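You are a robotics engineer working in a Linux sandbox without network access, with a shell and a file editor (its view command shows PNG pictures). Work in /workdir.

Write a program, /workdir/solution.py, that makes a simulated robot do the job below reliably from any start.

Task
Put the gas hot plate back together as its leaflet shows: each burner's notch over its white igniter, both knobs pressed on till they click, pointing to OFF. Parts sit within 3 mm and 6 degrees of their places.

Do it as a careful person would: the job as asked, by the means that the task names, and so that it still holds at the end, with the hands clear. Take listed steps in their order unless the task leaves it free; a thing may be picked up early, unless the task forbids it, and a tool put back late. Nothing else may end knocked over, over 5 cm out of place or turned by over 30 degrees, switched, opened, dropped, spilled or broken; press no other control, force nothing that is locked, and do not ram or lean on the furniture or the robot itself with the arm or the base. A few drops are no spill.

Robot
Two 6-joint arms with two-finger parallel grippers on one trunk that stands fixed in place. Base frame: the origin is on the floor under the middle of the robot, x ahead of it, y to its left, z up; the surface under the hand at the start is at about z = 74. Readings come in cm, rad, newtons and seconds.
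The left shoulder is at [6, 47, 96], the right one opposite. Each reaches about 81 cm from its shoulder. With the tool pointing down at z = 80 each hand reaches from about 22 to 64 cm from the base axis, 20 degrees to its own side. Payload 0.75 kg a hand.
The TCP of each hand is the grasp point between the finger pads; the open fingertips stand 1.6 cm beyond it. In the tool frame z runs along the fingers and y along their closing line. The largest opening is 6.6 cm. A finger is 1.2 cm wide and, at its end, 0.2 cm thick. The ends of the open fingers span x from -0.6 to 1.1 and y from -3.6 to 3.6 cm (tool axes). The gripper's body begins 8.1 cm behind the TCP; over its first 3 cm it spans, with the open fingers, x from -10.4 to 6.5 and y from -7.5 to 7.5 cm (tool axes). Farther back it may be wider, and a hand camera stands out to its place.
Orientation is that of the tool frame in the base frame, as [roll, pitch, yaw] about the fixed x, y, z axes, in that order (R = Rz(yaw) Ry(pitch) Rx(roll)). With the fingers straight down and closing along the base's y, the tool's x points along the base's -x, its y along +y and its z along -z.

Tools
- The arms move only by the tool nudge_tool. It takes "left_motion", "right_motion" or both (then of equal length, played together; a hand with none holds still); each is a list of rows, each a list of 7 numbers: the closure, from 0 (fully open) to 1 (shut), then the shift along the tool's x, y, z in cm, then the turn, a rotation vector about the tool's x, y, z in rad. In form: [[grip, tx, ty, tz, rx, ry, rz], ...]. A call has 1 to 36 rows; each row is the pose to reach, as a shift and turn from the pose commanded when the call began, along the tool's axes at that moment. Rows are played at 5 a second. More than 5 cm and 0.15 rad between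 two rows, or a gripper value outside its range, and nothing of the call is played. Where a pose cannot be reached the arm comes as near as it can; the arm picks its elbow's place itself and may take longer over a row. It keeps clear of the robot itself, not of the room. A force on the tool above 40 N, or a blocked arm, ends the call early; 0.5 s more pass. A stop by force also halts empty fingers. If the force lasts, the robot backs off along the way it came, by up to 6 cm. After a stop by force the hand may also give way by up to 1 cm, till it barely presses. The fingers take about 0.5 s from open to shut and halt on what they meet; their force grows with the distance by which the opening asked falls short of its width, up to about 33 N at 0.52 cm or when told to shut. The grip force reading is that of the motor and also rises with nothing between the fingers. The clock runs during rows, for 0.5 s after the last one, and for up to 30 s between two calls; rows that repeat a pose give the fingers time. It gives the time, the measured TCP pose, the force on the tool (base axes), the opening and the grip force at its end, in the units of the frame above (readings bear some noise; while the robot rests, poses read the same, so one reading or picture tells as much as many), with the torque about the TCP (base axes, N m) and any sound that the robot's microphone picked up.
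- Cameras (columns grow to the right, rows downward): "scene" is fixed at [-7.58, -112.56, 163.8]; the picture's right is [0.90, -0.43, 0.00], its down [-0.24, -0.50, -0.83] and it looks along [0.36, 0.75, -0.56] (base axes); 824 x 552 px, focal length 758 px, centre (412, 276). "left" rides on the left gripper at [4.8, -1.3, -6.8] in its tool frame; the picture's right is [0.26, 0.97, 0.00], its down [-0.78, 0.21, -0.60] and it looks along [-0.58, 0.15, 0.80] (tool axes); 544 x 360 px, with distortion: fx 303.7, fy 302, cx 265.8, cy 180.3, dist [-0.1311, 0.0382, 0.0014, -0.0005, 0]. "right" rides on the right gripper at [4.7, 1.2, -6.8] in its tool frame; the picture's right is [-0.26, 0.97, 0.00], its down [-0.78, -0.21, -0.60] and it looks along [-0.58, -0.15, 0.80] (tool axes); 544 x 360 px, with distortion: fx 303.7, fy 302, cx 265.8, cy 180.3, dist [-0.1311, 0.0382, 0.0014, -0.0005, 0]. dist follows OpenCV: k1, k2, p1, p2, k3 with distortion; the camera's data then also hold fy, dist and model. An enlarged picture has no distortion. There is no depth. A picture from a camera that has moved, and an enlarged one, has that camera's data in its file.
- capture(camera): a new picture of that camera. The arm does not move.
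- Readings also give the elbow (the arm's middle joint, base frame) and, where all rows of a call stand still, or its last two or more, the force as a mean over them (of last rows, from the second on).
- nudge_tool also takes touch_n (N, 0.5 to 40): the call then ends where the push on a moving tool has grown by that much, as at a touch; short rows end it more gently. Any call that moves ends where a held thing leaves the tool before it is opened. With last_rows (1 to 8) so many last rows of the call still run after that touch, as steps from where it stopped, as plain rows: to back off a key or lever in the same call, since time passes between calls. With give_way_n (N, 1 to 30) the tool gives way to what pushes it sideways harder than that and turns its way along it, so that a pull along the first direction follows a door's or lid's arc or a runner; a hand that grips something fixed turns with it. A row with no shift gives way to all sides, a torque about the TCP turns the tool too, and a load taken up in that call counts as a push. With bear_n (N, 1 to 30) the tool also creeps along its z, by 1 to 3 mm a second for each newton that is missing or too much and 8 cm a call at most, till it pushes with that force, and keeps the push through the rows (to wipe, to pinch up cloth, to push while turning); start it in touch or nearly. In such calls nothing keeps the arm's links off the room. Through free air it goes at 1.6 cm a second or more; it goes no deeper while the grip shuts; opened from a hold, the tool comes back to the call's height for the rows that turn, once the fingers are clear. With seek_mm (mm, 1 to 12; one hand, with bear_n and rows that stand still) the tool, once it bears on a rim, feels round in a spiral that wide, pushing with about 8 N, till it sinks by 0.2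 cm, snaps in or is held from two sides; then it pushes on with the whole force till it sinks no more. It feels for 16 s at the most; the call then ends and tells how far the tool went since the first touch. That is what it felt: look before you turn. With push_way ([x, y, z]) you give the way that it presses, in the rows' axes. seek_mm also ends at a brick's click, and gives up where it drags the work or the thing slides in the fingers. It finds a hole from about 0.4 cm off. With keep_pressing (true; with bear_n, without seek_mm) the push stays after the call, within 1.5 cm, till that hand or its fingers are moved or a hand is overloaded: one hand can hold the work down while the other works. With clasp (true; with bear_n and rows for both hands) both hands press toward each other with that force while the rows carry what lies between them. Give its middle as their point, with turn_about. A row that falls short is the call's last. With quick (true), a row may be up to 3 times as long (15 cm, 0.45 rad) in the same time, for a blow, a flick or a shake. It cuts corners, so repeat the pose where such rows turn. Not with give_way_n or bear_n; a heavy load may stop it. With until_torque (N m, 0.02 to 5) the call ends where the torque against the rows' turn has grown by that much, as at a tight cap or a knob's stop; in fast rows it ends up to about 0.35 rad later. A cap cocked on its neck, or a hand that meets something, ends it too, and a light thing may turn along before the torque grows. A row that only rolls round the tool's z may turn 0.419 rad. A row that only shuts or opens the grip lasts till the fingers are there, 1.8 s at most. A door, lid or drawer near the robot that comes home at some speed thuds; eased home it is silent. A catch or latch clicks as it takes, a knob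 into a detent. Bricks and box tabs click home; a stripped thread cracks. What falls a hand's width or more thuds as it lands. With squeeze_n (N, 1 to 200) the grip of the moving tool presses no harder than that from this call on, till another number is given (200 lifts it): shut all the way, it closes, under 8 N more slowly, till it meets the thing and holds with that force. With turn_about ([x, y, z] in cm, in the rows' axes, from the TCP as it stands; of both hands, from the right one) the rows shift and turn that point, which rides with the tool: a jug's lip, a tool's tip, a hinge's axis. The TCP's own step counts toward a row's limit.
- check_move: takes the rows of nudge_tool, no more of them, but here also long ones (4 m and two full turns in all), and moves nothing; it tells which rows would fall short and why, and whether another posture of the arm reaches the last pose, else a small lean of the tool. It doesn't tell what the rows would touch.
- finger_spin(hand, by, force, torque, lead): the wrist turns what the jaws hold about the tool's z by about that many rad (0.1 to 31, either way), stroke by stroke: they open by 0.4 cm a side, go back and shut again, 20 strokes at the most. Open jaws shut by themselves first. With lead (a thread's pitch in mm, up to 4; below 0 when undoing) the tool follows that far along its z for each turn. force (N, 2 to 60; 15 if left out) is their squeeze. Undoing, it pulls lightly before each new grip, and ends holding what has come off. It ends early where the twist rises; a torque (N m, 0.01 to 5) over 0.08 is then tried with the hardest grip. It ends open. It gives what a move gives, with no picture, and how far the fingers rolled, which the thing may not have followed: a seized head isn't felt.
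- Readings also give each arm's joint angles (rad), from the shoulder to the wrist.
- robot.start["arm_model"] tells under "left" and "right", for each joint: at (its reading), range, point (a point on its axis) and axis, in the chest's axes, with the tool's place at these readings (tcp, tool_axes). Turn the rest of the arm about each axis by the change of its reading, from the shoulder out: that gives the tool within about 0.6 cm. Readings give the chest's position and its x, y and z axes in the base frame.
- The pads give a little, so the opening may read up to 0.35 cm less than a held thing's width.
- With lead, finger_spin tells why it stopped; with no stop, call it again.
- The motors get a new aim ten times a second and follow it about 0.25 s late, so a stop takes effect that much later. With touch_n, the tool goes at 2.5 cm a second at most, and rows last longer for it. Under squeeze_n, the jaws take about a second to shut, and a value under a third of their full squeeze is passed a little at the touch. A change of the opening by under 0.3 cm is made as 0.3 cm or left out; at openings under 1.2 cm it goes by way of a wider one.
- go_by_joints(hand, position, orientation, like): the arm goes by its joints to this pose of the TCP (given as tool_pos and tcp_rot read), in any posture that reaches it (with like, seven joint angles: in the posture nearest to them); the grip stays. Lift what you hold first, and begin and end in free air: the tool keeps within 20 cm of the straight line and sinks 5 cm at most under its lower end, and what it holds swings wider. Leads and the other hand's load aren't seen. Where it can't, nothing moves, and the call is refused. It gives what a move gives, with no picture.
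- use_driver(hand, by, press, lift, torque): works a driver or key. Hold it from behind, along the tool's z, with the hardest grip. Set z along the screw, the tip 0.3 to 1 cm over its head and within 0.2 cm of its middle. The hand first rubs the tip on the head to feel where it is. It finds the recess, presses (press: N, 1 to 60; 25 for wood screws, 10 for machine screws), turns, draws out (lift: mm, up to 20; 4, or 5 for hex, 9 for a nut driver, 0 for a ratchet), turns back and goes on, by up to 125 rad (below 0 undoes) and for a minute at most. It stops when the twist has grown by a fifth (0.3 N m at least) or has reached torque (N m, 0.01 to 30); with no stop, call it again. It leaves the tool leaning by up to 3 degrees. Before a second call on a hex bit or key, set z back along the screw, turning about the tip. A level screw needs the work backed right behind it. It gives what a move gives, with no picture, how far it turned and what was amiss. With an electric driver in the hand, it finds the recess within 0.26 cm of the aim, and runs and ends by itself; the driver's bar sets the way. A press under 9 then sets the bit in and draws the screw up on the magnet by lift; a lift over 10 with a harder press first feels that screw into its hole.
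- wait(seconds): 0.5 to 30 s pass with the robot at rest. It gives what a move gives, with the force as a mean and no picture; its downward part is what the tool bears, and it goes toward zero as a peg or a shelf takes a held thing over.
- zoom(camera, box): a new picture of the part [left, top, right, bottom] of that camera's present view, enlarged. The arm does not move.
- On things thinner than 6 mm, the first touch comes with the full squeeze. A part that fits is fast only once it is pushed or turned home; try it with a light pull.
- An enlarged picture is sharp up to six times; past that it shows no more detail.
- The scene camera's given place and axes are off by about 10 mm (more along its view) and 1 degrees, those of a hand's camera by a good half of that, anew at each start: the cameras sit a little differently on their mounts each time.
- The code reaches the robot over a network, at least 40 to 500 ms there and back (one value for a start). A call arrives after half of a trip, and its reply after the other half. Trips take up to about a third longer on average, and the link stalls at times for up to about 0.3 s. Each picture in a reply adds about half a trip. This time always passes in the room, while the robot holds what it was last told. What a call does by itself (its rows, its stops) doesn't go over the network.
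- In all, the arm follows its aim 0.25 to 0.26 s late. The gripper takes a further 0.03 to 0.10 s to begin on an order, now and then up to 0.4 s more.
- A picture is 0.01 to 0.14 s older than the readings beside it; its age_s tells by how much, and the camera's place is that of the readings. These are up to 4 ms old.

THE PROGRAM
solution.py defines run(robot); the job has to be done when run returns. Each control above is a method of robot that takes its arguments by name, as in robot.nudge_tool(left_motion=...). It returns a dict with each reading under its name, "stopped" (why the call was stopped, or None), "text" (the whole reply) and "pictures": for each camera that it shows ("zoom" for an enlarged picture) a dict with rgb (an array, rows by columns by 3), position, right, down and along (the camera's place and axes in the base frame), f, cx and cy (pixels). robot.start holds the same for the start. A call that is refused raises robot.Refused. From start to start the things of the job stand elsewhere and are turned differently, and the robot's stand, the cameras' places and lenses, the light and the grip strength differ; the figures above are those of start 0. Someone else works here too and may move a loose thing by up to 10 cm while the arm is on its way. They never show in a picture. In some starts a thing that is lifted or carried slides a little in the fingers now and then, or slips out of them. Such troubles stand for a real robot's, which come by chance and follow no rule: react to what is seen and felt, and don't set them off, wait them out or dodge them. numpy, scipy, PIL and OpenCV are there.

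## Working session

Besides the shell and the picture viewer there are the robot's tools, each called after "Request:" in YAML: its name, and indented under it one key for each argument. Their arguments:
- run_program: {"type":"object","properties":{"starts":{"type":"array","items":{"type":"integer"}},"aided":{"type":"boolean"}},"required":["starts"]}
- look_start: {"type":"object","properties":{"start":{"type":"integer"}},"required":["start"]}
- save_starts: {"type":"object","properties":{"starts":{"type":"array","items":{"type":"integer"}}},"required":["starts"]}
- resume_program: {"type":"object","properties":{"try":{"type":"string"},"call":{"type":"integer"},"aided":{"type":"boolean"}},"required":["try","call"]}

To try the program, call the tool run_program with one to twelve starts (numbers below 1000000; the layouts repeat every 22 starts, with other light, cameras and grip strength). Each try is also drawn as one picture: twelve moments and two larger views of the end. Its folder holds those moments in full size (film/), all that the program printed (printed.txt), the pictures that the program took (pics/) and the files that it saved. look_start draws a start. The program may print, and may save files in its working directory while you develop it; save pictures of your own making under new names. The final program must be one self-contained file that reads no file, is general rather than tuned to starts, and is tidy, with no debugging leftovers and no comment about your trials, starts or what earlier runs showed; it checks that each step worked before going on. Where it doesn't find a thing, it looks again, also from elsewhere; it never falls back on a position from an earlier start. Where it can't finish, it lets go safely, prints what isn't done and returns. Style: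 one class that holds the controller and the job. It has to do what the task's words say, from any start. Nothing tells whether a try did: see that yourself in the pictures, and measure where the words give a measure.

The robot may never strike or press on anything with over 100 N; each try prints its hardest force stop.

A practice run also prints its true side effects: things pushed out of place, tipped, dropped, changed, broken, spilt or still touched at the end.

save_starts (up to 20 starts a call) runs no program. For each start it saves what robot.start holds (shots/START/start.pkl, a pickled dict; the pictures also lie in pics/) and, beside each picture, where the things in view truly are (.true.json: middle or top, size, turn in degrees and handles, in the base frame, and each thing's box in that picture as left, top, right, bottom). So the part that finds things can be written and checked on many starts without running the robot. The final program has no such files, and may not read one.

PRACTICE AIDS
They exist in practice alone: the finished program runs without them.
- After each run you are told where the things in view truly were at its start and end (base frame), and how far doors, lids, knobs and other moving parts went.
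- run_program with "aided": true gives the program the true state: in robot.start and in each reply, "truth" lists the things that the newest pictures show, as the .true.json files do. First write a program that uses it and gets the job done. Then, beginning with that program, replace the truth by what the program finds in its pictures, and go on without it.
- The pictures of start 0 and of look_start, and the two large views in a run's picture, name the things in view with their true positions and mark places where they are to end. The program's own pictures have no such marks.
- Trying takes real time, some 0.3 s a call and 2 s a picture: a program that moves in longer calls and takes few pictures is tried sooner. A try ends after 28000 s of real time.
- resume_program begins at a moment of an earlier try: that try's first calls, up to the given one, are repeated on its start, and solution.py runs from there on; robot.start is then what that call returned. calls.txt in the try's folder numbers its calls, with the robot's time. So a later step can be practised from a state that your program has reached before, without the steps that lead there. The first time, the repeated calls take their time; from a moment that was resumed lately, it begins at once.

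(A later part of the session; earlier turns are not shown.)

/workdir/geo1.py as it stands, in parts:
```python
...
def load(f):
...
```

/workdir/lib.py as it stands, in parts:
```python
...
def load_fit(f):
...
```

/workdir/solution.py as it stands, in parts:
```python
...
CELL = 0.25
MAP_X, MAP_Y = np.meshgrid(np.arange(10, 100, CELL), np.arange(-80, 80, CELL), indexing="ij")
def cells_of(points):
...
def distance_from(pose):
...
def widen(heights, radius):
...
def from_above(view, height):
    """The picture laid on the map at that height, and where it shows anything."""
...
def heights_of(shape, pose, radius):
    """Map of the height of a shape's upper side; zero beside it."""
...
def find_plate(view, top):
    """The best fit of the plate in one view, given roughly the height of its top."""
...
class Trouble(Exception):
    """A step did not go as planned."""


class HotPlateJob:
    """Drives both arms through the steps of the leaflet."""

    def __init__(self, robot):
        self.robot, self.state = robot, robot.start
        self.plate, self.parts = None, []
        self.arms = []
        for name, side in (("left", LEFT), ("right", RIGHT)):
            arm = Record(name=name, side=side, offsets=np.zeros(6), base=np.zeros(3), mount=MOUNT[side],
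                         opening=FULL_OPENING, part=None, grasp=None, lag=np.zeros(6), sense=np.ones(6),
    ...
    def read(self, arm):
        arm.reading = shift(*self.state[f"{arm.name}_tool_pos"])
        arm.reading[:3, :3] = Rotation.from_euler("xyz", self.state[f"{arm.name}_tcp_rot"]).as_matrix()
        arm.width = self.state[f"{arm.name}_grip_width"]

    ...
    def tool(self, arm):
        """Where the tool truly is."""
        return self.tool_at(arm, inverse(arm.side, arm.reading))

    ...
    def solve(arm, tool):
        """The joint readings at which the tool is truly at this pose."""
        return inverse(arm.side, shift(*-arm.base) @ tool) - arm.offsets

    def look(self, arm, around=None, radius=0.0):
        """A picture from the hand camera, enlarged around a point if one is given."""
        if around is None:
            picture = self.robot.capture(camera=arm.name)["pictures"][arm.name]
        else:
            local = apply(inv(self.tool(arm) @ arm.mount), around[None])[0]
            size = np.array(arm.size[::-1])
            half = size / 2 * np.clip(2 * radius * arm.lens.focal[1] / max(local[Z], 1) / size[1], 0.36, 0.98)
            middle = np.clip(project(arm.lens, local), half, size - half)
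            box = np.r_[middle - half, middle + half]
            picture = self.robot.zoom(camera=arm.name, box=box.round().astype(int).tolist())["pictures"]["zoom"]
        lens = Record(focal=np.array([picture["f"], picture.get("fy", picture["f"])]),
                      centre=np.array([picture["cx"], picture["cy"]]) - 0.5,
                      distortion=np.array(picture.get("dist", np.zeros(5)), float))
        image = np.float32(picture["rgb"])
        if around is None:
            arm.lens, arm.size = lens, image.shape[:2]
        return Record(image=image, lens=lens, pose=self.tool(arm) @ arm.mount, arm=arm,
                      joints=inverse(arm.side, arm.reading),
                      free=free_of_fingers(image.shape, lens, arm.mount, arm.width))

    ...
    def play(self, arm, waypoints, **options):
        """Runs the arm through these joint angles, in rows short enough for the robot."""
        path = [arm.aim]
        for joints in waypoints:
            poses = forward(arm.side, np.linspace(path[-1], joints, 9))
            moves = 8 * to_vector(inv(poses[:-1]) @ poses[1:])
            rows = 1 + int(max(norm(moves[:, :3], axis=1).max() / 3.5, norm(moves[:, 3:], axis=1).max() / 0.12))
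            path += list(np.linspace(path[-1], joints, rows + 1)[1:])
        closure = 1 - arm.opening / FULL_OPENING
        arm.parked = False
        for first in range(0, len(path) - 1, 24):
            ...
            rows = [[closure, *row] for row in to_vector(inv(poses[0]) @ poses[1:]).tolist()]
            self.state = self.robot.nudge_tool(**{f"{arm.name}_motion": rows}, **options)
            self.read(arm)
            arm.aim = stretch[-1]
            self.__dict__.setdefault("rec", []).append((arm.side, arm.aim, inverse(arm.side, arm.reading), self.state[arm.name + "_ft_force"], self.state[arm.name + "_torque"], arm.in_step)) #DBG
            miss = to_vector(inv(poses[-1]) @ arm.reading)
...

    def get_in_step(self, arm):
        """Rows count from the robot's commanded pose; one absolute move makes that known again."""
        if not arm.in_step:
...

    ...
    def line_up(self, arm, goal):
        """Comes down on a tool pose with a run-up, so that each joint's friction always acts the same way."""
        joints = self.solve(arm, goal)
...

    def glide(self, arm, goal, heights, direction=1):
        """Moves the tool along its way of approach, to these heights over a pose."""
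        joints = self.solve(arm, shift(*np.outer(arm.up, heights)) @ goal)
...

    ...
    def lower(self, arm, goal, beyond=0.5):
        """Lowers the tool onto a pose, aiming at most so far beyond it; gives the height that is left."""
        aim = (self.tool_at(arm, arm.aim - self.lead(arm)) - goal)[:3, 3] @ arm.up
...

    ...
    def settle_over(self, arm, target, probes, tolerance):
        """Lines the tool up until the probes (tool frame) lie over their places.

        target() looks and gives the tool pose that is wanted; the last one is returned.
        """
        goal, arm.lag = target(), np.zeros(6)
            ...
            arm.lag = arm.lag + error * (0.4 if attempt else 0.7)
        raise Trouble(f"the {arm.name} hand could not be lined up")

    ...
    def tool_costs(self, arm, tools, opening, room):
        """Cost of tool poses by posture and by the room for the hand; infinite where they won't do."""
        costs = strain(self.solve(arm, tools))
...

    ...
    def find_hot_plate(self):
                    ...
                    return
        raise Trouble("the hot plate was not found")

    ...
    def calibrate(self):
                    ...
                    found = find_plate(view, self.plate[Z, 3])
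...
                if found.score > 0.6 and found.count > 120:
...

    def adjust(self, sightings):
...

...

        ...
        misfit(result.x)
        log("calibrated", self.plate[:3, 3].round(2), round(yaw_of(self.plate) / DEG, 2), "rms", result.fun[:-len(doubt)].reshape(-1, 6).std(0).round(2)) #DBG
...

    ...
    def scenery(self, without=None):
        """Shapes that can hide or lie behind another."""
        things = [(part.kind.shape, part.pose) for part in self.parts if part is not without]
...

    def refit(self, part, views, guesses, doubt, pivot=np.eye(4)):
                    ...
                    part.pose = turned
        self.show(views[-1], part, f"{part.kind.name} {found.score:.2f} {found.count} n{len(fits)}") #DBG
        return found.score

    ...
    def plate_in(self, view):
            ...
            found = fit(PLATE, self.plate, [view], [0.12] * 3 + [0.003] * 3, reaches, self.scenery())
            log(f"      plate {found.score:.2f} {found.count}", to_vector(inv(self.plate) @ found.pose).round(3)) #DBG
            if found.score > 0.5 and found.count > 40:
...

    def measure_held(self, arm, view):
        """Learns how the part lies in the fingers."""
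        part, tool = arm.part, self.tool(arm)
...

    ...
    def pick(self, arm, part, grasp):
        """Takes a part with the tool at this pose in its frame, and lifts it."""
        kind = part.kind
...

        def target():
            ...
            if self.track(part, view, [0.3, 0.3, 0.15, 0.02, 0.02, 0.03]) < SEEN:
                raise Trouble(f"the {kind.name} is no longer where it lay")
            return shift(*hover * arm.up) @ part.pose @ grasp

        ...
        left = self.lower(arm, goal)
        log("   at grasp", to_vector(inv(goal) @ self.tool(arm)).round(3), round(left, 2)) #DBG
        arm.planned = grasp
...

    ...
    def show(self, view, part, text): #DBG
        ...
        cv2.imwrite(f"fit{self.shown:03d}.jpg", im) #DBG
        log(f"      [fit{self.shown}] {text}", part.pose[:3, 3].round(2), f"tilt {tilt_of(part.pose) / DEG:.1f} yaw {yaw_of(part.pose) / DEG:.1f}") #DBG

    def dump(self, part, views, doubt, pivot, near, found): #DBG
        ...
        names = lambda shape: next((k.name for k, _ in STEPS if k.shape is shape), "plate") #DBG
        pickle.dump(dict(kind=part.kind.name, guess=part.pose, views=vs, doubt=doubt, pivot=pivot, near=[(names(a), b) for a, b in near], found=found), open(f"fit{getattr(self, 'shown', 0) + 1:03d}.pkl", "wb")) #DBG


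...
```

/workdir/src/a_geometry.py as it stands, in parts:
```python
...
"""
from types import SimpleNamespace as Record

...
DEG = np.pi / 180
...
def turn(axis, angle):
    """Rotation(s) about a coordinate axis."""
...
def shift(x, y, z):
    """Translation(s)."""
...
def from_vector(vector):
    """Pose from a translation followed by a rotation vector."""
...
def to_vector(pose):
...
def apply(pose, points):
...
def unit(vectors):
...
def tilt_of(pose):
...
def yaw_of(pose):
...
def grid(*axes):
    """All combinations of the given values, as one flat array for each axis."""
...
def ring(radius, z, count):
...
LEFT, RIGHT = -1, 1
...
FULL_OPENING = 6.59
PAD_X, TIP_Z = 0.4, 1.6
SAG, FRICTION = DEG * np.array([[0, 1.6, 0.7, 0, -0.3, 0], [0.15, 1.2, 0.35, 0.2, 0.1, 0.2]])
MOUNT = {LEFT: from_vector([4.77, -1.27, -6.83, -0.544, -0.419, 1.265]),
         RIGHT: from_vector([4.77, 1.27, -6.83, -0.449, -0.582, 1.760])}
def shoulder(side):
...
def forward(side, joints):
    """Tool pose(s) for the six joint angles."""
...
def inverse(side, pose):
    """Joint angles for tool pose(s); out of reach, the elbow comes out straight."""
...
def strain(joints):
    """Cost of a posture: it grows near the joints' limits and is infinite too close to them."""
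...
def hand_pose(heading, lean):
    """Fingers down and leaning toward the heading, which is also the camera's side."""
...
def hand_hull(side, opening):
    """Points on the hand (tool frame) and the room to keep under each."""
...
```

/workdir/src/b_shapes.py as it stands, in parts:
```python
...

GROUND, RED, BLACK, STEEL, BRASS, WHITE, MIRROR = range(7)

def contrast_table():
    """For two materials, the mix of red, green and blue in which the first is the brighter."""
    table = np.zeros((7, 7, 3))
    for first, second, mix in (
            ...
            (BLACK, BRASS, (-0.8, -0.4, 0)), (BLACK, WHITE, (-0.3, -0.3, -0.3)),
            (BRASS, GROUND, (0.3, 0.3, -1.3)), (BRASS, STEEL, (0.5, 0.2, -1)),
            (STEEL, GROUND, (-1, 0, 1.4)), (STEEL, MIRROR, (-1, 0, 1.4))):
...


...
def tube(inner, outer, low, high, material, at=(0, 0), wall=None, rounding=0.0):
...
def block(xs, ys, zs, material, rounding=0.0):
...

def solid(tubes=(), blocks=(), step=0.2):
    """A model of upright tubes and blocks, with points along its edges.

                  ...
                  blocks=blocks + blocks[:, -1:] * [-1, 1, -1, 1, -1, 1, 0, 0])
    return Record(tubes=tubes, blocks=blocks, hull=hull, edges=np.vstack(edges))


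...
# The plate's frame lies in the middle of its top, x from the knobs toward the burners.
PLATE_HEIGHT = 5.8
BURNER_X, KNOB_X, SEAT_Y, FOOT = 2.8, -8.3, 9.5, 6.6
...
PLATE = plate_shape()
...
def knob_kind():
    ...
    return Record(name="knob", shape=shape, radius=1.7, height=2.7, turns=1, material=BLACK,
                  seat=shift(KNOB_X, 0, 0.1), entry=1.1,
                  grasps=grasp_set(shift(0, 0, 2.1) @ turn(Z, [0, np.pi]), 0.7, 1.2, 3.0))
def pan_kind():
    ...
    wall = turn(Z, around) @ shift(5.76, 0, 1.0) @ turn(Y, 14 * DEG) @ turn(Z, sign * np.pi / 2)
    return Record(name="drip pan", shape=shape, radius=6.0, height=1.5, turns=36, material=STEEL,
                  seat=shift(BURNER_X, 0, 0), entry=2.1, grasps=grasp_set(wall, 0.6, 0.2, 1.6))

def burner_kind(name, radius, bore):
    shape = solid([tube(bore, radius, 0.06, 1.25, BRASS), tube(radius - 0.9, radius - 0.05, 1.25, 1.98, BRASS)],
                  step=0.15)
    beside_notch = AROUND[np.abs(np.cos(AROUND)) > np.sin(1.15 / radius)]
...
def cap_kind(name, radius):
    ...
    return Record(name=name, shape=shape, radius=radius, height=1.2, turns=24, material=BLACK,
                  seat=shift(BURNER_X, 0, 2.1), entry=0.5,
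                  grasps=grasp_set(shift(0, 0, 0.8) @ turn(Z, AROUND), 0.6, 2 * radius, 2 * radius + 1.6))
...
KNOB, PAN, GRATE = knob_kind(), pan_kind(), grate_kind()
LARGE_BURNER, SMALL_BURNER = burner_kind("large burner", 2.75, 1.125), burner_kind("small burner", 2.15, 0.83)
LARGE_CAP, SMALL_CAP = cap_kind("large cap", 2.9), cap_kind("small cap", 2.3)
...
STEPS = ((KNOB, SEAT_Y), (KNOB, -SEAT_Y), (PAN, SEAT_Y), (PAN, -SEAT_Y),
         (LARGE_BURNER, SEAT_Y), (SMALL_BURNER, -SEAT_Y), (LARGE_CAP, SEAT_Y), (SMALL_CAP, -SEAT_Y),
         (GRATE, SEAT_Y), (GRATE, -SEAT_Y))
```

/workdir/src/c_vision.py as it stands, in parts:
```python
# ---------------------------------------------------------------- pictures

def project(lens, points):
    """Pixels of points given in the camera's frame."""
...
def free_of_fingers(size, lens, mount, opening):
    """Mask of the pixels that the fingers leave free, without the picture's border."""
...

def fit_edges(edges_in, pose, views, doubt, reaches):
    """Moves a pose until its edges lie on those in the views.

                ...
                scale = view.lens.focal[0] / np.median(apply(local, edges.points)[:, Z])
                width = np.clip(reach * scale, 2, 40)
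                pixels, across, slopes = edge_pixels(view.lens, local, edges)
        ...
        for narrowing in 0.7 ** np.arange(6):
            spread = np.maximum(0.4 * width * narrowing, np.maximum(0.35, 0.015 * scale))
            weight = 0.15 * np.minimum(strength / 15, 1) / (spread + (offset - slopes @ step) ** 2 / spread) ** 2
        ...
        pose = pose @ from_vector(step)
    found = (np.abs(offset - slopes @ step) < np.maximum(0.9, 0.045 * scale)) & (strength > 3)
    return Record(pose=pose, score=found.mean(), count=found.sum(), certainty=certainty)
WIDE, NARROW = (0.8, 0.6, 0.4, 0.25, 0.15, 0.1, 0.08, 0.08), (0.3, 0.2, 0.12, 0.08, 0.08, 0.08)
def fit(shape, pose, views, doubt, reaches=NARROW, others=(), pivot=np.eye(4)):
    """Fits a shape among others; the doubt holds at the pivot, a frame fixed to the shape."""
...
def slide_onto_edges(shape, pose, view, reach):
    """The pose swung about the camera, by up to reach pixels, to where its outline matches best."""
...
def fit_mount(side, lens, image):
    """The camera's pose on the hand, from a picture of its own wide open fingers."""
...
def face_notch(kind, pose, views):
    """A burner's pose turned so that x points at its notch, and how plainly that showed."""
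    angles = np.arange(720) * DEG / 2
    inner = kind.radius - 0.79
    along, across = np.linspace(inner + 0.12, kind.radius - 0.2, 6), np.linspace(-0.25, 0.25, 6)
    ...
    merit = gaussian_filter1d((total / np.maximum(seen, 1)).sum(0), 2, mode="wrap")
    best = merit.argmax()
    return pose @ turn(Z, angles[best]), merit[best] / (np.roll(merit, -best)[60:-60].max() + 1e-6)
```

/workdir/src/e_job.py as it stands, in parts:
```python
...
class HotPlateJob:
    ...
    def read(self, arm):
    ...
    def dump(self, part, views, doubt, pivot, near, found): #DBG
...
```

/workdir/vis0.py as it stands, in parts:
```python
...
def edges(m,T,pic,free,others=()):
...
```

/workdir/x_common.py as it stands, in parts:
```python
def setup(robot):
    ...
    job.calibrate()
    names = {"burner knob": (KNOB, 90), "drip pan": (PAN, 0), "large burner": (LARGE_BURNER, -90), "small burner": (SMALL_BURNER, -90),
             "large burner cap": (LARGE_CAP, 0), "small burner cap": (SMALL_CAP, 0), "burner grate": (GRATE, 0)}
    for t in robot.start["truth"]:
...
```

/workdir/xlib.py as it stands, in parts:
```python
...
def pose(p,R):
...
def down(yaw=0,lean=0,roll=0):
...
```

View /workdir/v/a.png

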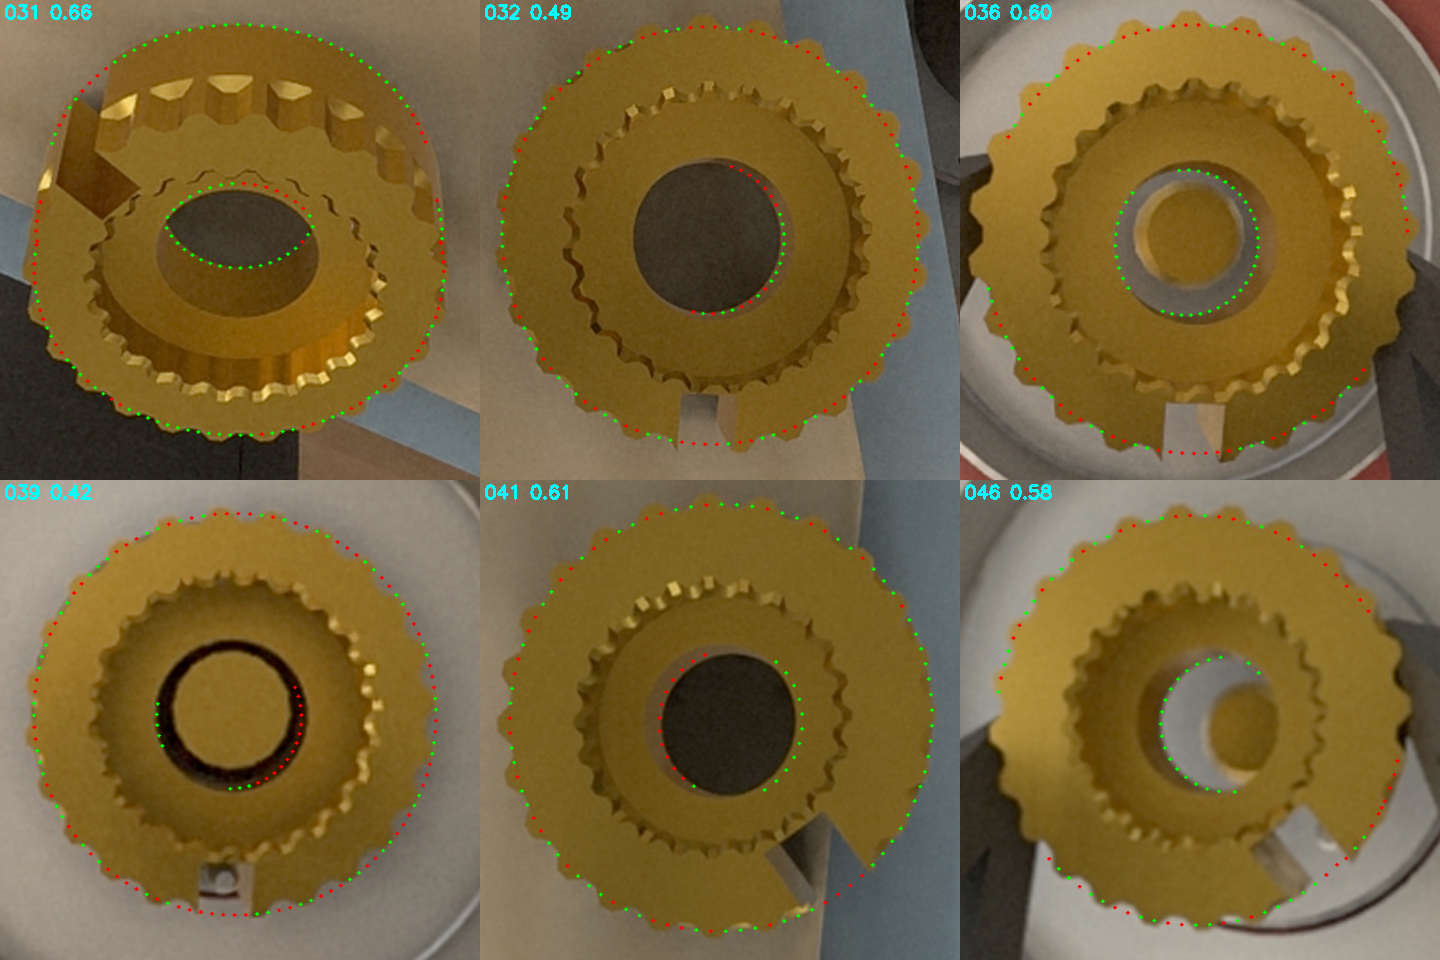

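```bash
cd /workdir && python - <<'E'
p='src/b_shapes.py'; s=open(p).read()
s=s.replace("GROUND, RED, BLACK, STEEL, BRASS, WHITE, MIRROR = range(7)","GROUND, RED, BLACK, STEEL, BRASS, WHITE, MIRROR, HOLE = range(8)").replace("np.zeros((7, 7, 3))","np.zeros((8, 8, 3))")
s=s.replace("(BRASS, GROUND, (0.3, 0.3, -1.3)), ","(BRASS, GROUND, (0.3, 0.3, -1.3)), (BRASS, HOLE, (0.5, 0.3, -1.3)), ")
s=s.replace("def solid(tubes=(), blocks=(), step=0.2):","def solid(tubes=(), blocks=(), step=0.2, roughness=0.0):").replace("hull=hull, edges=np.vstack(edges))","hull=hull, edges=np.vstack(edges), roughness=roughness)")
s=s.replace('''    shape = solid([tube(bore, radius, 0.06, 1.25, BRASS), tube(radius - 0.9, radius - 0.05, 1.25, 1.98, BRASS)],
                  step=0.15)''','''    shape = solid([tube(0, radius, 0.06, 1.25, BRASS), tube(0, bore, 1.25, 1.26, HOLE),
                   tube(radius - 0.95, radius - CROWN, 1.25, 1.98, BRASS)],
                  [block((radius - 0.84, radius + 0.1), (-0.36, 0.36), (1.98, 1.99), HOLE)], 0.1, 0.05)''')
s=s.replace('burner_kind("large burner", 2.75, 1.125), burner_kind("small burner", 2.15, 0.83)','burner_kind("large burner", 2.8, 1.125), burner_kind("small burner", 2.2, 0.83)')
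s=s.replace("def burner_kind","CROWN = 0.05\ndef burner_kind")
s=s.replace("PLATE_HEIGHT = 5.8","PLATE_HEIGHT = 5.6").replace("shift(BURNER_X, 0, 2.1)","shift(BURNER_X, 0, 2.0)").replace("shift(KNOB_X, 0, 0.1)","shift(KNOB_X, 0, 0.15)")
open(p,'w').write(s)
p='src/c_vision.py'; s=open(p).read()
s=s.replace("def fit_edges(edges_in, pose, views, doubt, reaches):","def fit_edges(edges_in, pose, views, doubt, reaches, roughness=0.0):")
s=s.replace("np.clip(reach * scale, 2, 40)","np.clip((reach + roughness) * scale, 2, 40)").replace("np.maximum(0.35, 0.015 * scale)","np.maximum(0.35, (0.015 + 1.5 * roughness) * scale)").replace("np.maximum(0.9, 0.045 * scale)","np.maximum(0.9, (0.045 + roughness) * scale)")
s=s.replace("views, doubt, reaches)\n    found.pose","views, doubt, reaches, shape.roughness)\n    found.pose")
s=s.replace("inner = kind.radius - 0.79","inner = kind.radius - 0.84")
open(p,'w').write(s)
E
cat > e7.py <<'E'
from lib import *
import lib
for cr in (0.03,0.06,0.09):
    lib.CROWN=cr
    K={'large burner':burner_kind("large burner", 2.8, 1.125),'small burner':burner_kind("small burner", 2.2, 0.83)}
    print('crown',cr)
    for n in (31,32,33,35,36,39,40,41,42,44,45,46,47,49):
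        d=load_fit(glob.glob('runs/022*/fit%03d.pkl'%n)[0]); k=K[d.kind.name]
        p=face_notch(k,d.found.pose,d.views)[0]
        f=fit(k.shape,p,d.views,[.3,.3,.5,.02,.02,.1] if len(d.views)==1 else d.doubt,NARROW,d.near)
        print(n,'%.2f'%f.score,(f.pose-d.found.pose)[:3,3],'z%.2f t%.1f y%.1f'%(f.pose[2,3],tilt_of(f.pose)/DEG,yaw_of(f.pose)/DEG),end=' | ')
        if cr==0.06: d0=pickle.load(open(glob.glob('runs/022*/fit%03d.pkl'%n)[0],'rb')); d0['found']=f; pickle.dump(d0,open('v/t%03d.pkl'%n,'wb'))
    print()
E
python e7.py; python e6.py 3 v/t0{31,32,36,39,41,46}.pkl
```

```text
crown 0.03
31 0.95 [ 0.02 -0.01  0.01] z75.26 t0.9 y74.9 | 32 0.95 [-0.03  0.02 -0.08] z75.13 t3.5 y75.0 | 33 0.95 [-0.03  0.01 -0.08] z75.14 t3.5 y75.0 | 35 0.95 [ 0.01 -0.    0.02] z78.11 t0.6 y73.6 | 36 0.86 [-0.03 -0.   -0.01] z84.47 t1.3 y179.2 | 39 0.98 [-0.01  0.02 -0.37] z81.34 t1.3 y179.3 | 40 0.98 [-0.07 -0.03 -0.21] z75.24 t1.0 y132.0 | 41 1.00 [ 0.05 -0.01 -0.2 ] z75.26 t2.1 y130.3 | 42 1.00 [ 0.06 -0.02 -0.19] z75.25 t2.3 y130.2 | 44 0.99 [-0.02 -0.02 -0.12] z78.55 t2.2 y133.2 | 45 0.94 [-0.01 -0.03 -0.13] z84.90 t1.0 y177.7 | 46 0.86 [ 0.   -0.03 -0.13] z83.82 t1.0 y177.2 | 47 0.81 [-0.01 -0.03 -0.12] z83.58 t0.5 y177.9 | 49 0.97 [ 0.03  0.04 -0.24] z81.37 t1.1 y175.7 | 
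crown 0.06
31 0.96 [ 0.01 -0.    0.03] z75.28 t1.7 y75.2 | 32 0.93 [-0.02  0.01 -0.01] z75.20 t3.5 y75.1 | 33 0.93 [-0.02  0.01 -0.  ] z75.21 t3.5 y75.1 | 35 0.91 [ 0.   -0.    0.05] z78.13 t0.6 y73.5 | 36 0.87 [-0.02 -0.    0.01] z84.49 t1.3 y179.0 | 39 0.95 [-0.01  0.03 -0.3 ] z81.42 t1.3 y179.3 | 40 0.98 [-0.08 -0.04 -0.19] z75.26 t1.4 y132.0 | 41 1.00 [ 0.03 -0.01 -0.08] z75.38 t2.1 y130.2 | 42 1.00 [ 0.04 -0.02 -0.07] z75.37 t2.3 y130.2 | 44 1.00 [-0.02 -0.02 -0.06] z78.61 t2.2 y133.3 | 45 0.93 [-0.02 -0.04 -0.06] z84.97 t1.0 y177.8 | 46 0.87 [-0.   -0.03 -0.06] z83.89 t1.0 y177.3 | 47 0.82 [-0.01 -0.04 -0.04] z83.66 t0.5 y178.0 | 49 0.97 [ 0.03  0.03 -0.15] z81.46 t1.1 y175.9 | 
crown 0.09
31 0.91 [ 0.   -0.01  0.04] z75.29 t2.1 y75.3 | 32 0.88 [-0.01  0.    0.08] z75.29 t3.6 y75.3 | 33 0.89 [-0.01 -0.    0.08] z75.30 t3.6 y75.2 | 35 0.87 [0.01 0.   0.08] z78.17 t0.6 y73.4 | 36 0.83 [-0.01  0.    0.06] z84.54 t1.3 y179.0 | 39 0.90 [-0.01  0.04 -0.22] z81.49 t1.3 y179.4 | 40 0.92 [-0.08 -0.03 -0.17] z75.28 t1.1 y131.6 | 41 1.00 [ 0.04 -0.   -0.01] z75.45 t2.1 y130.5 | 42 1.00 [ 0.04 -0.02 -0.01] z75.43 t2.3 y130.4 | 44 0.99 [-0.03 -0.03  0.  ] z78.67 t2.2 y133.5 | 45 0.93 [-0.02 -0.04  0.  ] z85.03 t1.0 y178.1 | 46 0.86 [-0.   -0.04  0.01] z83.96 t1.0 y177.6 | 47 0.83 [-0.01 -0.04  0.02] z83.73 t0.5 y178.3 | 49 0.98 [ 0.03  0.03 -0.05] z81.56 t1.1 y176.3 | 
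```

```bash
cd /workdir && cp src/e_job.py v/e_job_old.py && python - <<'E'
p='src/b_shapes.py'; s=open(p).read()
s=s.replace("CROWN = 0.05\n","").replace("radius - CROWN","radius - 0.07")
open(p,'w').write(s)
E
cat > src/e_job.py <<'E'
# ---------------------------------------------------------------- the job

TABLE_Z, BOARD_THICKNESS = 74.0, 1.2
UP = np.array([0.0, 0.0, 1.0])
PAD = shift(PAD_X, 0, 1.0)
RUN_UP = DEG * np.array([0.7, 1.6, 1.5, 1.2, 1.6, 1.2])
SEEN = 0.55


def log(*a): #DBG
    with open("log.txt", "a") as f: print(*a, file=f) #DBG
class Trouble(Exception):
    """A step did not go as planned."""


class Stopped(Trouble):
    """The robot ended a motion on its force reading, which the joints' friction alone can bring about."""


class HotPlateJob:
    """Drives both arms through the steps of the leaflet."""

    def __init__(self, robot):
        self.robot, self.state = robot, robot.start
        self.plate, self.first_plate, self.board, self.parts = None, None, [], []
        self.seats = [Record(kind=kind, pose=shift(0, y, 0) @ kind.seat, part=None, done=False) for kind, y in STEPS]
        self.clicks = 0
        self.arms = []
        for name, side in (("left", LEFT), ("right", RIGHT)):
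            arm = Record(name=name, side=side, offsets=np.zeros(6), base=np.zeros(3), mount=MOUNT[side],
                         opening=FULL_OPENING, part=None, lag=np.zeros(6), sense=np.ones(6), up=UP,
                         in_step=False, parked=False)
            self.read(arm)
            arm.aim = arm.joints
            self.arms.append(arm)

    # ------------------------------------------------------------ readings

    def read(self, arm):
        pose = shift(*self.state[f"{arm.name}_tool_pos"])
        pose[:3, :3] = Rotation.from_euler("xyz", self.state[f"{arm.name}_tcp_rot"]).as_matrix()
        arm.joints, arm.width = inverse(arm.side, pose), self.state[f"{arm.name}_grip_width"]

    @staticmethod
    def tool_at(arm, joints):
        return shift(*arm.base) @ forward(arm.side, joints + arm.offsets)

    def tool(self, arm):
        """Where the tool truly is."""
        return self.tool_at(arm, arm.joints)

    @staticmethod
    def solve(arm, tool):
        """The joint readings at which the tool is truly at this pose."""
        return inverse(arm.side, shift(*-arm.base) @ tool) - arm.offsets

    def look(self, arm, around=None, radius=0.0):
        """A picture from the hand camera, enlarged around a point if one is given."""
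        if around is None:
            picture = self.robot.capture(camera=arm.name)["pictures"][arm.name]
        else:
            local = apply(inv(self.tool(arm) @ arm.mount), around[None])[0]
            size = np.array(arm.size[::-1])
            half = size / 2 * np.clip(2 * radius * arm.lens.focal[1] / max(local[Z], 1) / size[1], 0.36, 0.98)
            middle = np.clip(project(arm.lens, local), half, size - half)
            box = np.r_[middle - half, middle + half]
            picture = self.robot.zoom(camera=arm.name, box=box.round().astype(int).tolist())["pictures"]["zoom"]
        lens = Record(focal=np.array([picture["f"], picture.get("fy", picture["f"])]),
                      centre=np.array([picture["cx"], picture["cy"]]) - 0.5,
                      distortion=np.array(picture.get("dist", np.zeros(5)), float))
        image = np.float32(picture["rgb"])
        if around is None:
            arm.lens, arm.size = lens, image.shape[:2]
        return Record(image=image, lens=lens, pose=self.tool(arm) @ arm.mount, arm=arm, joints=arm.joints,
                      free=free_of_fingers(image.shape, lens, arm.mount, arm.width))

    # ------------------------------------------------------------ motion

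    def play(self, arm, waypoints):
        """Runs the arm through these joint angles, in rows short enough for the robot."""
        path = [arm.aim]
        for joints in waypoints:
            poses = forward(arm.side, np.linspace(path[-1], joints, 9))
            moves = 8 * to_vector(inv(poses[:-1]) @ poses[1:])
            rows = 1 + int(max(norm(moves[:, :3], axis=1).max() / 3.5, norm(moves[:, 3:], axis=1).max() / 0.12))
            path += list(np.linspace(path[-1], joints, rows + 1)[1:])
        closure = 1 - arm.opening / FULL_OPENING
        arm.parked = False
        for first in range(0, len(path) - 1, 30):
            stretch = np.array(path[first:first + 31])
            poses = forward(arm.side, stretch)
            rows = [[closure, *row] for row in to_vector(inv(poses[0]) @ poses[1:]).tolist()]
            self.state = self.robot.nudge_tool(**{f"{arm.name}_motion": rows})
            self.read(arm)
            self.clicks += bool(re.search("heard.*(snap|click)", self.state["text"]))
            if "heard" in self.state["text"]: log("      " + re.search("heard.*", self.state["text"])[0]) #DBG
            miss, stopped = to_vector(inv(poses[-1]) @ forward(arm.side, arm.joints)), self.state["stopped"]
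            if stopped or norm(miss[:3]) > 8 or norm(miss[3:]) > 0.2:
                log("      STOP", stopped, arm.joints.round(2), self.state[arm.name + "_ft_force"], sys._getframe(1).f_code.co_name, sys._getframe(2).f_code.co_name) #DBG
                arm.aim, arm.in_step = arm.joints, False
                if stopped and "force" in stopped:
                    raise Stopped(f"the {arm.name} arm was stopped by force")
                raise Trouble(f"the {arm.name} arm stopped: {stopped or 'it fell short'}")
            arm.aim = stretch[-1]

    def get_in_step(self, arm):
        """Rows count from the robot's commanded pose; one absolute move makes that known again."""
        if not arm.in_step:
            pose = forward(arm.side, arm.aim)
            self.state = self.robot.go_by_joints(
                hand=arm.name, position=pose[:3, 3].tolist(), like=np.insert(arm.aim, 2, 0).tolist(),
                orientation=Rotation.from_matrix(pose[:3, :3]).as_euler("xyz").tolist())
            self.read(arm)
            arm.in_step = not self.state["stopped"]

    def set_opening(self, arm, opening):
        arm.opening = min(opening, FULL_OPENING)
        self.play(arm, [arm.aim] * 3)

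    def travel(self, arm, tool):
        """Brings the tool to a pose through free air, with the other arm out of the way."""
        for other in self.arms:
            if other is not arm and not other.parked:
                self.park(other)
        self.fly(arm, self.solve(arm, tool))

    def park(self, arm):
        self.fly(arm, inverse(arm.side, shift(27, -55 * arm.side, 104) @ hand_pose(np.pi, 0)))
        arm.parked = True

    def fly(self, arm, joints):
        """Goes to a posture, lifting the shoulder wherever things are near."""
        hull = hand_hull(arm.side, arm.width)[0]
        if arm.part:
            hull = np.vstack([hull, apply(inv(arm.grasp), arm.part.kind.shape.edges[::5, :3])])
        heights, band = self.flying_heights(), FRICTION * [0, 1, 1, 0, 0, 0]
        for attempt in range(6):
            path = np.linspace(arm.joints, joints, 2 + int(np.abs(joints - arm.joints) @ [25, 25, 15, 8, 8, 6]))
            for _ in range(3):
                points = apply(self.tool_at(arm, path), hull)
                lever = norm(points[..., :2] - shoulder(arm.side)[:2], axis=-1)
                lacking = (heights[cells_of(points)] + attempt - points[..., Z]) / np.maximum(lever, 25)
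                path[:, 1] -= maximum_filter1d(np.clip(lacking.max(1), 0, 0.2), 7)
            with suppress(Stopped):
                path = [path[0], path[0], *path, path[-1]] - SAG - band
                self.play(arm, [*path, *[joints - SAG + band] * 3])
                return self.get_in_step(arm)
        raise Trouble(f"the {arm.name} arm is blocked")

    @staticmethod
    def lead(arm, direction):
        """How far the aim must lie ahead of the joints: going down (1), at rest (0) or going up (-1)."""
        return direction * arm.sense * FRICTION - SAG + arm.lag

    def line_up(self, arm, goal):
        """Comes down on a tool pose with a run-up, so that each joint's friction always acts the same way."""
        joints = self.solve(arm, goal)
        start = joints - arm.sense * RUN_UP
        self.play(arm, [start + self.lead(arm, -1)] * 4 + list(np.linspace(start, joints, 11) + self.lead(arm, 1)))
        return joints - arm.joints

    def settle_over(self, arm, target, probes, tolerance):
        """Lines the tool up until the probes (tool frame) lie over their places.

        target() looks and gives the tool pose that is wanted; the last one is returned.
        """
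        goal, arm.lag = target(), np.zeros(6)
        arm.sense = np.where(self.solve(arm, shift(*-arm.up) @ goal) < self.solve(arm, goal), -1, 1)
        arm.sense[[1, 2, 4]] = 1, 1, -1
        for attempt in range(10):
            with suppress(Stopped):
                error = self.line_up(arm, goal)
                goal = target()
                miss = norm(np.cross(apply(self.tool(arm), probes) - apply(goal, probes), arm.up), axis=1).max()
                log(f"      settle {attempt} miss {miss:.2f} h {self.height_over(arm, goal):.2f} err", np.round(error / DEG, 2)) #DBG
                if miss < tolerance * (1 + 0.15 * attempt) and abs(self.height_over(arm, goal)) < 0.45:
                    return goal
                arm.lag = arm.lag + error * (0.4 if attempt else 0.7)
        raise Trouble(f"the {arm.name} hand could not be lined up")

    def glide(self, arm, goal, heights, direction):
        """Moves the tool along its way of approach, to these heights over a pose."""
        self.play(arm, self.solve(arm, shift(*np.outer(arm.up, heights)) @ goal) + self.lead(arm, direction))

    def height_over(self, arm, goal):
        return (self.tool(arm) - goal)[:3, 3] @ arm.up

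    def aimed_height(self, arm, goal):
        return (self.tool_at(arm, arm.aim - self.lead(arm, 1)) - goal)[:3, 3] @ arm.up

    def lower(self, arm, goal, beyond=0.5):
        """Lowers the tool onto a pose, aiming at most so far beyond it; gives the height that is left."""
        aim = self.aimed_height(arm, goal)
        limit = aim - self.height_over(arm, goal) - beyond
        with suppress(Stopped):
            while aim > limit and self.height_over(arm, goal) > 0.07:
                end = max(aim - max(self.height_over(arm, goal) - 0.12, 0.2), limit)
                self.glide(arm, goal, np.linspace(aim, end, 2 + int((aim - end) / 0.25))[1:], 1)
                aim = end
                log("      lower", round(aim, 2), (self.tool(arm) - goal)[:3, 3].round(2), self.state[arm.name + "_ft_force"]) #DBG
        return self.height_over(arm, goal)

    def press(self, arm, goal):
        """Pushes ever harder until a click is heard."""
        aim, clicks = self.aimed_height(arm, goal), self.clicks
        with suppress(Stopped):
            while aim > -3.5 and self.clicks == clicks:
                aim -= 0.3
                self.glide(arm, goal, [aim + 0.15, aim], 1)
                log("      press", round(aim, 2), (self.tool(arm) - goal)[:3, 3].round(2), self.state[arm.name + "_ft_force"]) #DBG

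    def rise(self, arm, height):
        goal = shift(*height * arm.up) @ self.tool(arm)
        for _ in range(4):
            with suppress(Stopped):
                start = min(self.height_over(arm, goal), 0)
                return self.glide(arm, goal, np.linspace(start, 0, 2 + int(-start / 0.5)), -1)
        raise Trouble(f"the {arm.name} hand is stuck")

    # ------------------------------------------------------------ room

    def board_level(self):
        return self.plate[Z, 3] - PLATE_HEIGHT

    def terrain(self, without=None):
        """Map of the height of the things on the table, the leaflets behind it and the robot's platform."""
        heights = np.full(MAP_X.shape, self.board_level())
        if without is not None and tilt_of(without.pose) > 10 * DEG:
            up, origin = without.pose[:3, 2:].T
            underside = origin[Z] - ((MAP_X - origin[X]) * up[X] + (MAP_Y - origin[Y]) * up[Y]) / up[Z]
            heights = np.where(distance_from(without.pose) < 6,
                               np.clip(underside, heights - BOARD_THICKNESS, heights), heights)
        leaflets = np.minimum(TABLE_Z + 2 * (MAP_X - self.first_plate[X, 3] - 18), TABLE_Z + 28)
        heights = np.maximum.reduce([heights, leaflets, heights_of(PLATE, self.plate, 23)])
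        heights[MAP_X < 20] = shoulder(LEFT)[Z] - 10
        for part in self.parts:
            if part is not without and all(part is not arm.part for arm in self.arms):
                heights = np.maximum(heights, heights_of(part.kind.shape, part.pose, part.kind.radius + 2))
        return np.float32(heights)

    def flying_heights(self):
        if self.plate is None:
            return np.full(MAP_X.shape, TABLE_Z + 16)
        return np.maximum(widen(self.terrain(), 2.5) + 1.5, self.plate[Z, 3] + 0.5)

    def room(self, part):
        """The terrain for handling a part, widened a little and a lot."""
        heights = self.terrain(part)
        for seat in self.seats:
            heights[(distance_from(self.plate @ seat.pose) < 3.1) & (heights < self.plate[Z, 3] + 2.2)] = self.plate[Z, 3]
        return widen(heights, 0.25), widen(heights, 1.25)

    def tool_costs(self, arm, tools, opening, room):
        """Cost of tool poses by posture and by the room for the hand; infinite where they won't do."""
        costs = strain(self.solve(arm, tools))
        good = np.isfinite(costs)
        costs[good] += 0.5 * strain(self.solve(arm, shift(0, 0, 3) @ tools[good]))
        hull, margins = hand_hull(arm.side, opening)
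        extra = []
        for some in np.array_split(tools[good], good.sum() // 3000 + 1):
            points = apply(some, hull)
            cells, level = cells_of(points), points[..., Z] - margins
            tight, wide = ((level - heights[cells]).min(-1) for heights in room)
            extra.append(np.where(tight < 0, np.inf, np.clip(-2 * wide, 0, 2)))
        costs[good] += np.concatenate(extra)
        return costs

    def viewpoints(self, arm, point, distance):
        """Tool poses that aim the camera at a point from so far, their costs and their directions from it."""
        tools = hand_pose(*grid(DEG * np.arange(0, 360, 15), DEG * np.arange(-10, 61, 10)))
        sights = apply(tools @ arm.mount, np.array([[0, -0.15 * distance, distance]]))[:, 0]
        tools[:, :3, 3] = point - sights
        heights = self.flying_heights()
        costs = self.tool_costs(arm, tools, FULL_OPENING, (heights, heights))
        return tools, costs, unit((tools @ arm.mount)[:, :3, 3] - point)

    def look_from_above(self, point, distance, count=1, radius=None):
        """Pictures of a point by the empty hand that gets there best: from above, then from the side."""
        choices = [(arm, *self.viewpoints(arm, point, distance)) for arm in self.arms if not arm.part]
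        arm, tools, costs, sights = min(choices, key=lambda choice: (
            choice[2] + 8 * (1 - choice[3][:, Z])).min() + 0.3 * choice[0].parked)
        first = (costs + 8 * (1 - sights[:, Z])).argmin()
        second = (costs + 6 * np.abs(norm(sights - sights[first], axis=1) - 0.6)).argmin()
        views = []
        for index in [first, second][:count]:
            if np.isfinite(costs[index]):
                self.travel(arm, tools[index])
                views.append(self.look(arm, point, radius) if radius else self.look(arm))
        return views

    # ------------------------------------------------------------ the hot plate, and calibration on it

    def find_hot_plate(self):
        """Looks over the table with either hand until the plate shows; gives its pose."""
        top = TABLE_Z + BOARD_THICKNESS + PLATE_HEIGHT
        for x, y, heading in ((34, 14, 165), (38, 30, 180), (30, 4, 200), (40, 18, 130), (26, 20, 180)):
            for arm in self.arms:
                if not arm.part:
                    self.travel(arm, shift(x, -arm.side * y, 106) @ hand_pose(-arm.side * heading * DEG, 0))
                    found = find_plate(self.look(arm), top)
                    if found.score > 0.65 and found.count > 200:
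                        return shift(*found.pose[:3, 3]) @ turn(Z, yaw_of(found.pose))
        raise Trouble("the hot plate was not found")

    def find_mount(self, arm, images):
        arm.mount, score = fit_mount(arm.side, arm.lens, np.mean(images, 0))
        log("mount", arm.name, to_vector(inv(MOUNT[arm.side]) @ arm.mount).round(3), round(score, 2)) #DBG

    def sight_plate(self, arm):
        """The plate as the camera sees it from many postures of the arm."""
        seats = apply(self.plate, np.array([[x, y, 0] for x in (KNOB_X, BURNER_X) for y in (SEAT_Y, -SEAT_Y)]))
        seats = seats[np.argsort(norm(seats - shoulder(arm.side), axis=1))]
        postures = []
        for point, distance in ((seats[0], 30), (seats[1], 24), (seats[2], 27), (seats[:2].mean(0), 21)):
            tools, costs, _ = self.viewpoints(arm, point, distance)
            postures += list(self.solve(arm, tools[(costs < 4) & (tools[:, Z, 3] > self.plate[Z, 3] + 9)]))
        chosen = [min(postures, key=lambda joints: abs(joints[5]))]
        while len(chosen) < 9:
            spread = norm((np.array(postures)[:, None] - chosen) * [4, 4, 2, 1.5, 1.5, 0.5], axis=2).min(1)
            chosen.append(postures[spread.argmax()])
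        views, sightings = [], []
        for joints in sorted(chosen, key=lambda joints: joints[5]):
            self.travel(arm, self.tool_at(arm, joints))
            views.append(self.look(arm))
        self.find_mount(arm, [view.image for view in views])
        for view in views:
            view.pose = self.tool_at(arm, view.joints) @ arm.mount
            view.free = free_of_fingers(view.image.shape, view.lens, arm.mount, FULL_OPENING)
            found = fit(PLATE, slide_onto_edges(PLATE, self.plate, view, 60), [view],
                        [3, 3, 3, 0.1, 0.1, 0.1], (1.5, 1.2, *WIDE))
            if found.score < 0.6:
                found = find_plate(view, self.plate[Z, 3])
            log("   plate view", round(found.score, 2), found.count, to_vector(inv(self.plate) @ found.pose).round(2)) #DBG
            if found.score > 0.6 and found.count > 120:
                sightings.append((view, inv(view.pose) @ found.pose, found.certainty))
        return sightings

    def calibrate(self):
        """Learns the plate's pose, each arm's joint offsets and each camera's place on its hand."""
        for _ in range(3):
            self.plate = self.first_plate = self.find_hot_plate()
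            sightings = [self.sight_plate(arm) for arm in sorted(self.arms, key=lambda arm: arm.parked)]
            if min(map(len, sightings)) >= 5 and self.adjust(sum(sightings, [])) > 0.85:
                self.first_plate = self.plate
                self.board += list(apply(self.plate, np.c_[tuple(grid([-9, 9], [-17, 17], [0]))])[:, :2])
                return
        raise Trouble("the arms could not be calibrated on the hot plate")

    def adjust(self, sightings):
        """Sets the plate's pose and the arms' errors to explain the sightings; gives the share explained."""
        plate, mounts = self.plate, [arm.mount for arm in self.arms]
        doubt = np.r_[5, 5, 5, 1, np.tile([0.03] * 6 + [0.25] * 3 + [0.03] * 3 + [0.004] * 3, 2)]
        noise = np.diag(np.square([0.04] * 3 + [0.002] * 3))
        weights = [inv(np.linalg.cholesky(inv(certainty + np.eye(6)) + noise)) for _, _, certainty in sightings]

        def misfit(scaled):
            values = scaled * doubt
            self.plate = plate @ shift(*values[:3]) @ turn(Z, values[3])
            for arm, mount, own in zip(self.arms, mounts, values[4:].reshape(2, -1)):
                arm.offsets, arm.base, arm.mount = own[:6], own[6:9], from_vector(own[9:]) @ mount
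            errors = [weight @ to_vector(inv(self.tool_at(view.arm, view.joints) @ view.arm.mount @ seen) @ self.plate)
                      for (view, seen, _), weight in zip(sightings, weights)]
            return np.concatenate([*errors, scaled])

        result = least_squares(misfit, np.zeros(len(doubt)), max_nfev=8)
        result = least_squares(misfit, result.x, loss="cauchy", f_scale=2.5, max_nfev=12)
        errors = misfit(result.x)[:-len(doubt)].reshape(-1, 6)
        log("calibrated", self.plate[:3, 3].round(2), round(yaw_of(self.plate) / DEG, 2), "rms", errors.std(0).round(2), len(errors)) #DBG
        for arm in self.arms: log("  ", (arm.offsets / DEG).round(2), arm.base.round(2)) #DBG
        return np.mean(norm(errors, axis=1) < 8)

    def plate_in(self, view):
        """The plate as this view shows it, which takes out what is left of the arm's errors; None if it has moved."""
        for reaches in (NARROW, WIDE):
            found = fit(PLATE, self.plate, [view], [0.1] * 3 + [0.002] * 3, reaches, self.scenery())
            log(f"      plate {found.score:.2f} {found.count}", to_vector(inv(self.plate) @ found.pose).round(3)) #DBG
            if found.score > 0.45:
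                return found.pose if found.count > 40 else self.plate
        return None

    def follow_plate(self):
        """Finds the plate again; what lies on it has gone along with it."""
        old, pose = self.plate, self.find_hot_plate()
        riders = [part for part in self.parts if part.pose[Z, 3] > old[Z, 3] - 1]
        self.plate = shift(0, 0, old[Z, 3] - pose[Z, 3]) @ pose
        for reaches in (None, WIDE):
            if reaches:
                views = [view for y in (-SEAT_Y, SEAT_Y) for view in self.look_from_above((pose @ shift(-3, y, 0))[:3, 3], 24)]
                self.plate = fit(PLATE, self.plate, views, [1, 1, 0.02, 1e-4, 1e-4, 0.05], reaches, self.scenery()).pose
            for part in riders:
                part.pose = self.plate @ inv(old) @ part.pose
            old = self.plate
        log("   FOLLOWED plate", self.plate[:3, 3].round(2), yaw_of(self.plate) / DEG) #DBG

    # ------------------------------------------------------------ measuring the parts

    def scenery(self, without=None):
        """Shapes that can hide or lie behind another."""
        things = [(part.kind.shape, part.pose) for part in self.parts if part is not without]
        return things if without is None else things + [(PLATE, self.plate)]

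    def refit(self, part, views, guesses, doubt, pivot=np.eye(4)):
        """Fits a part from each guess (pose, reaches) in turn until one holds; tells whether it was seen."""
        near = [thing for thing in self.scenery(part) if norm((thing[1] - part.pose)[:3, 3]) < 32]
        fits = []
        for pose, reaches in guesses:
            fits.append(fit(part.kind.shape, pose, views, doubt, reaches, near, pivot))
            fits[-1].score *= min(fits[-1].count / 25, 1)
            if fits[-1].score > 0.8:
                break
        found = max(fits, key=lambda result: result.score)
        self.dump(part, views, doubt, pivot, near, found) #DBG
        if found.score > SEEN:
            spin = yaw_of(inv(found.pose) @ part.pose) if part.kind.turns > 4 else 0
            part.pose = found.pose @ turn(Z, spin)
        self.show(views[-1], part, f"{part.kind.name} {found.score:.2f} {found.count} n{len(fits)}") #DBG
        return found.score > SEEN

    def track(self, part, view, doubt):
        def guesses():
            yield part.pose, NARROW
            yield part.pose, WIDE
            yield slide_onto_edges(part.kind.shape, part.pose, view, 60), WIDE

        return self.refit(part, [view], guesses(), doubt)

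    def study(self, part):
        """Looks closely at a part from two sides; tells whether it is there."""
        kind = part.kind
        views = self.look_from_above(middle_of(part), 17 + kind.radius, 2, kind.radius + 2)
        if not views or not self.refit(part, views, [(part.pose, WIDE)], [1, 1, 1, 0.3, 0.3, 0.3]):
            return False
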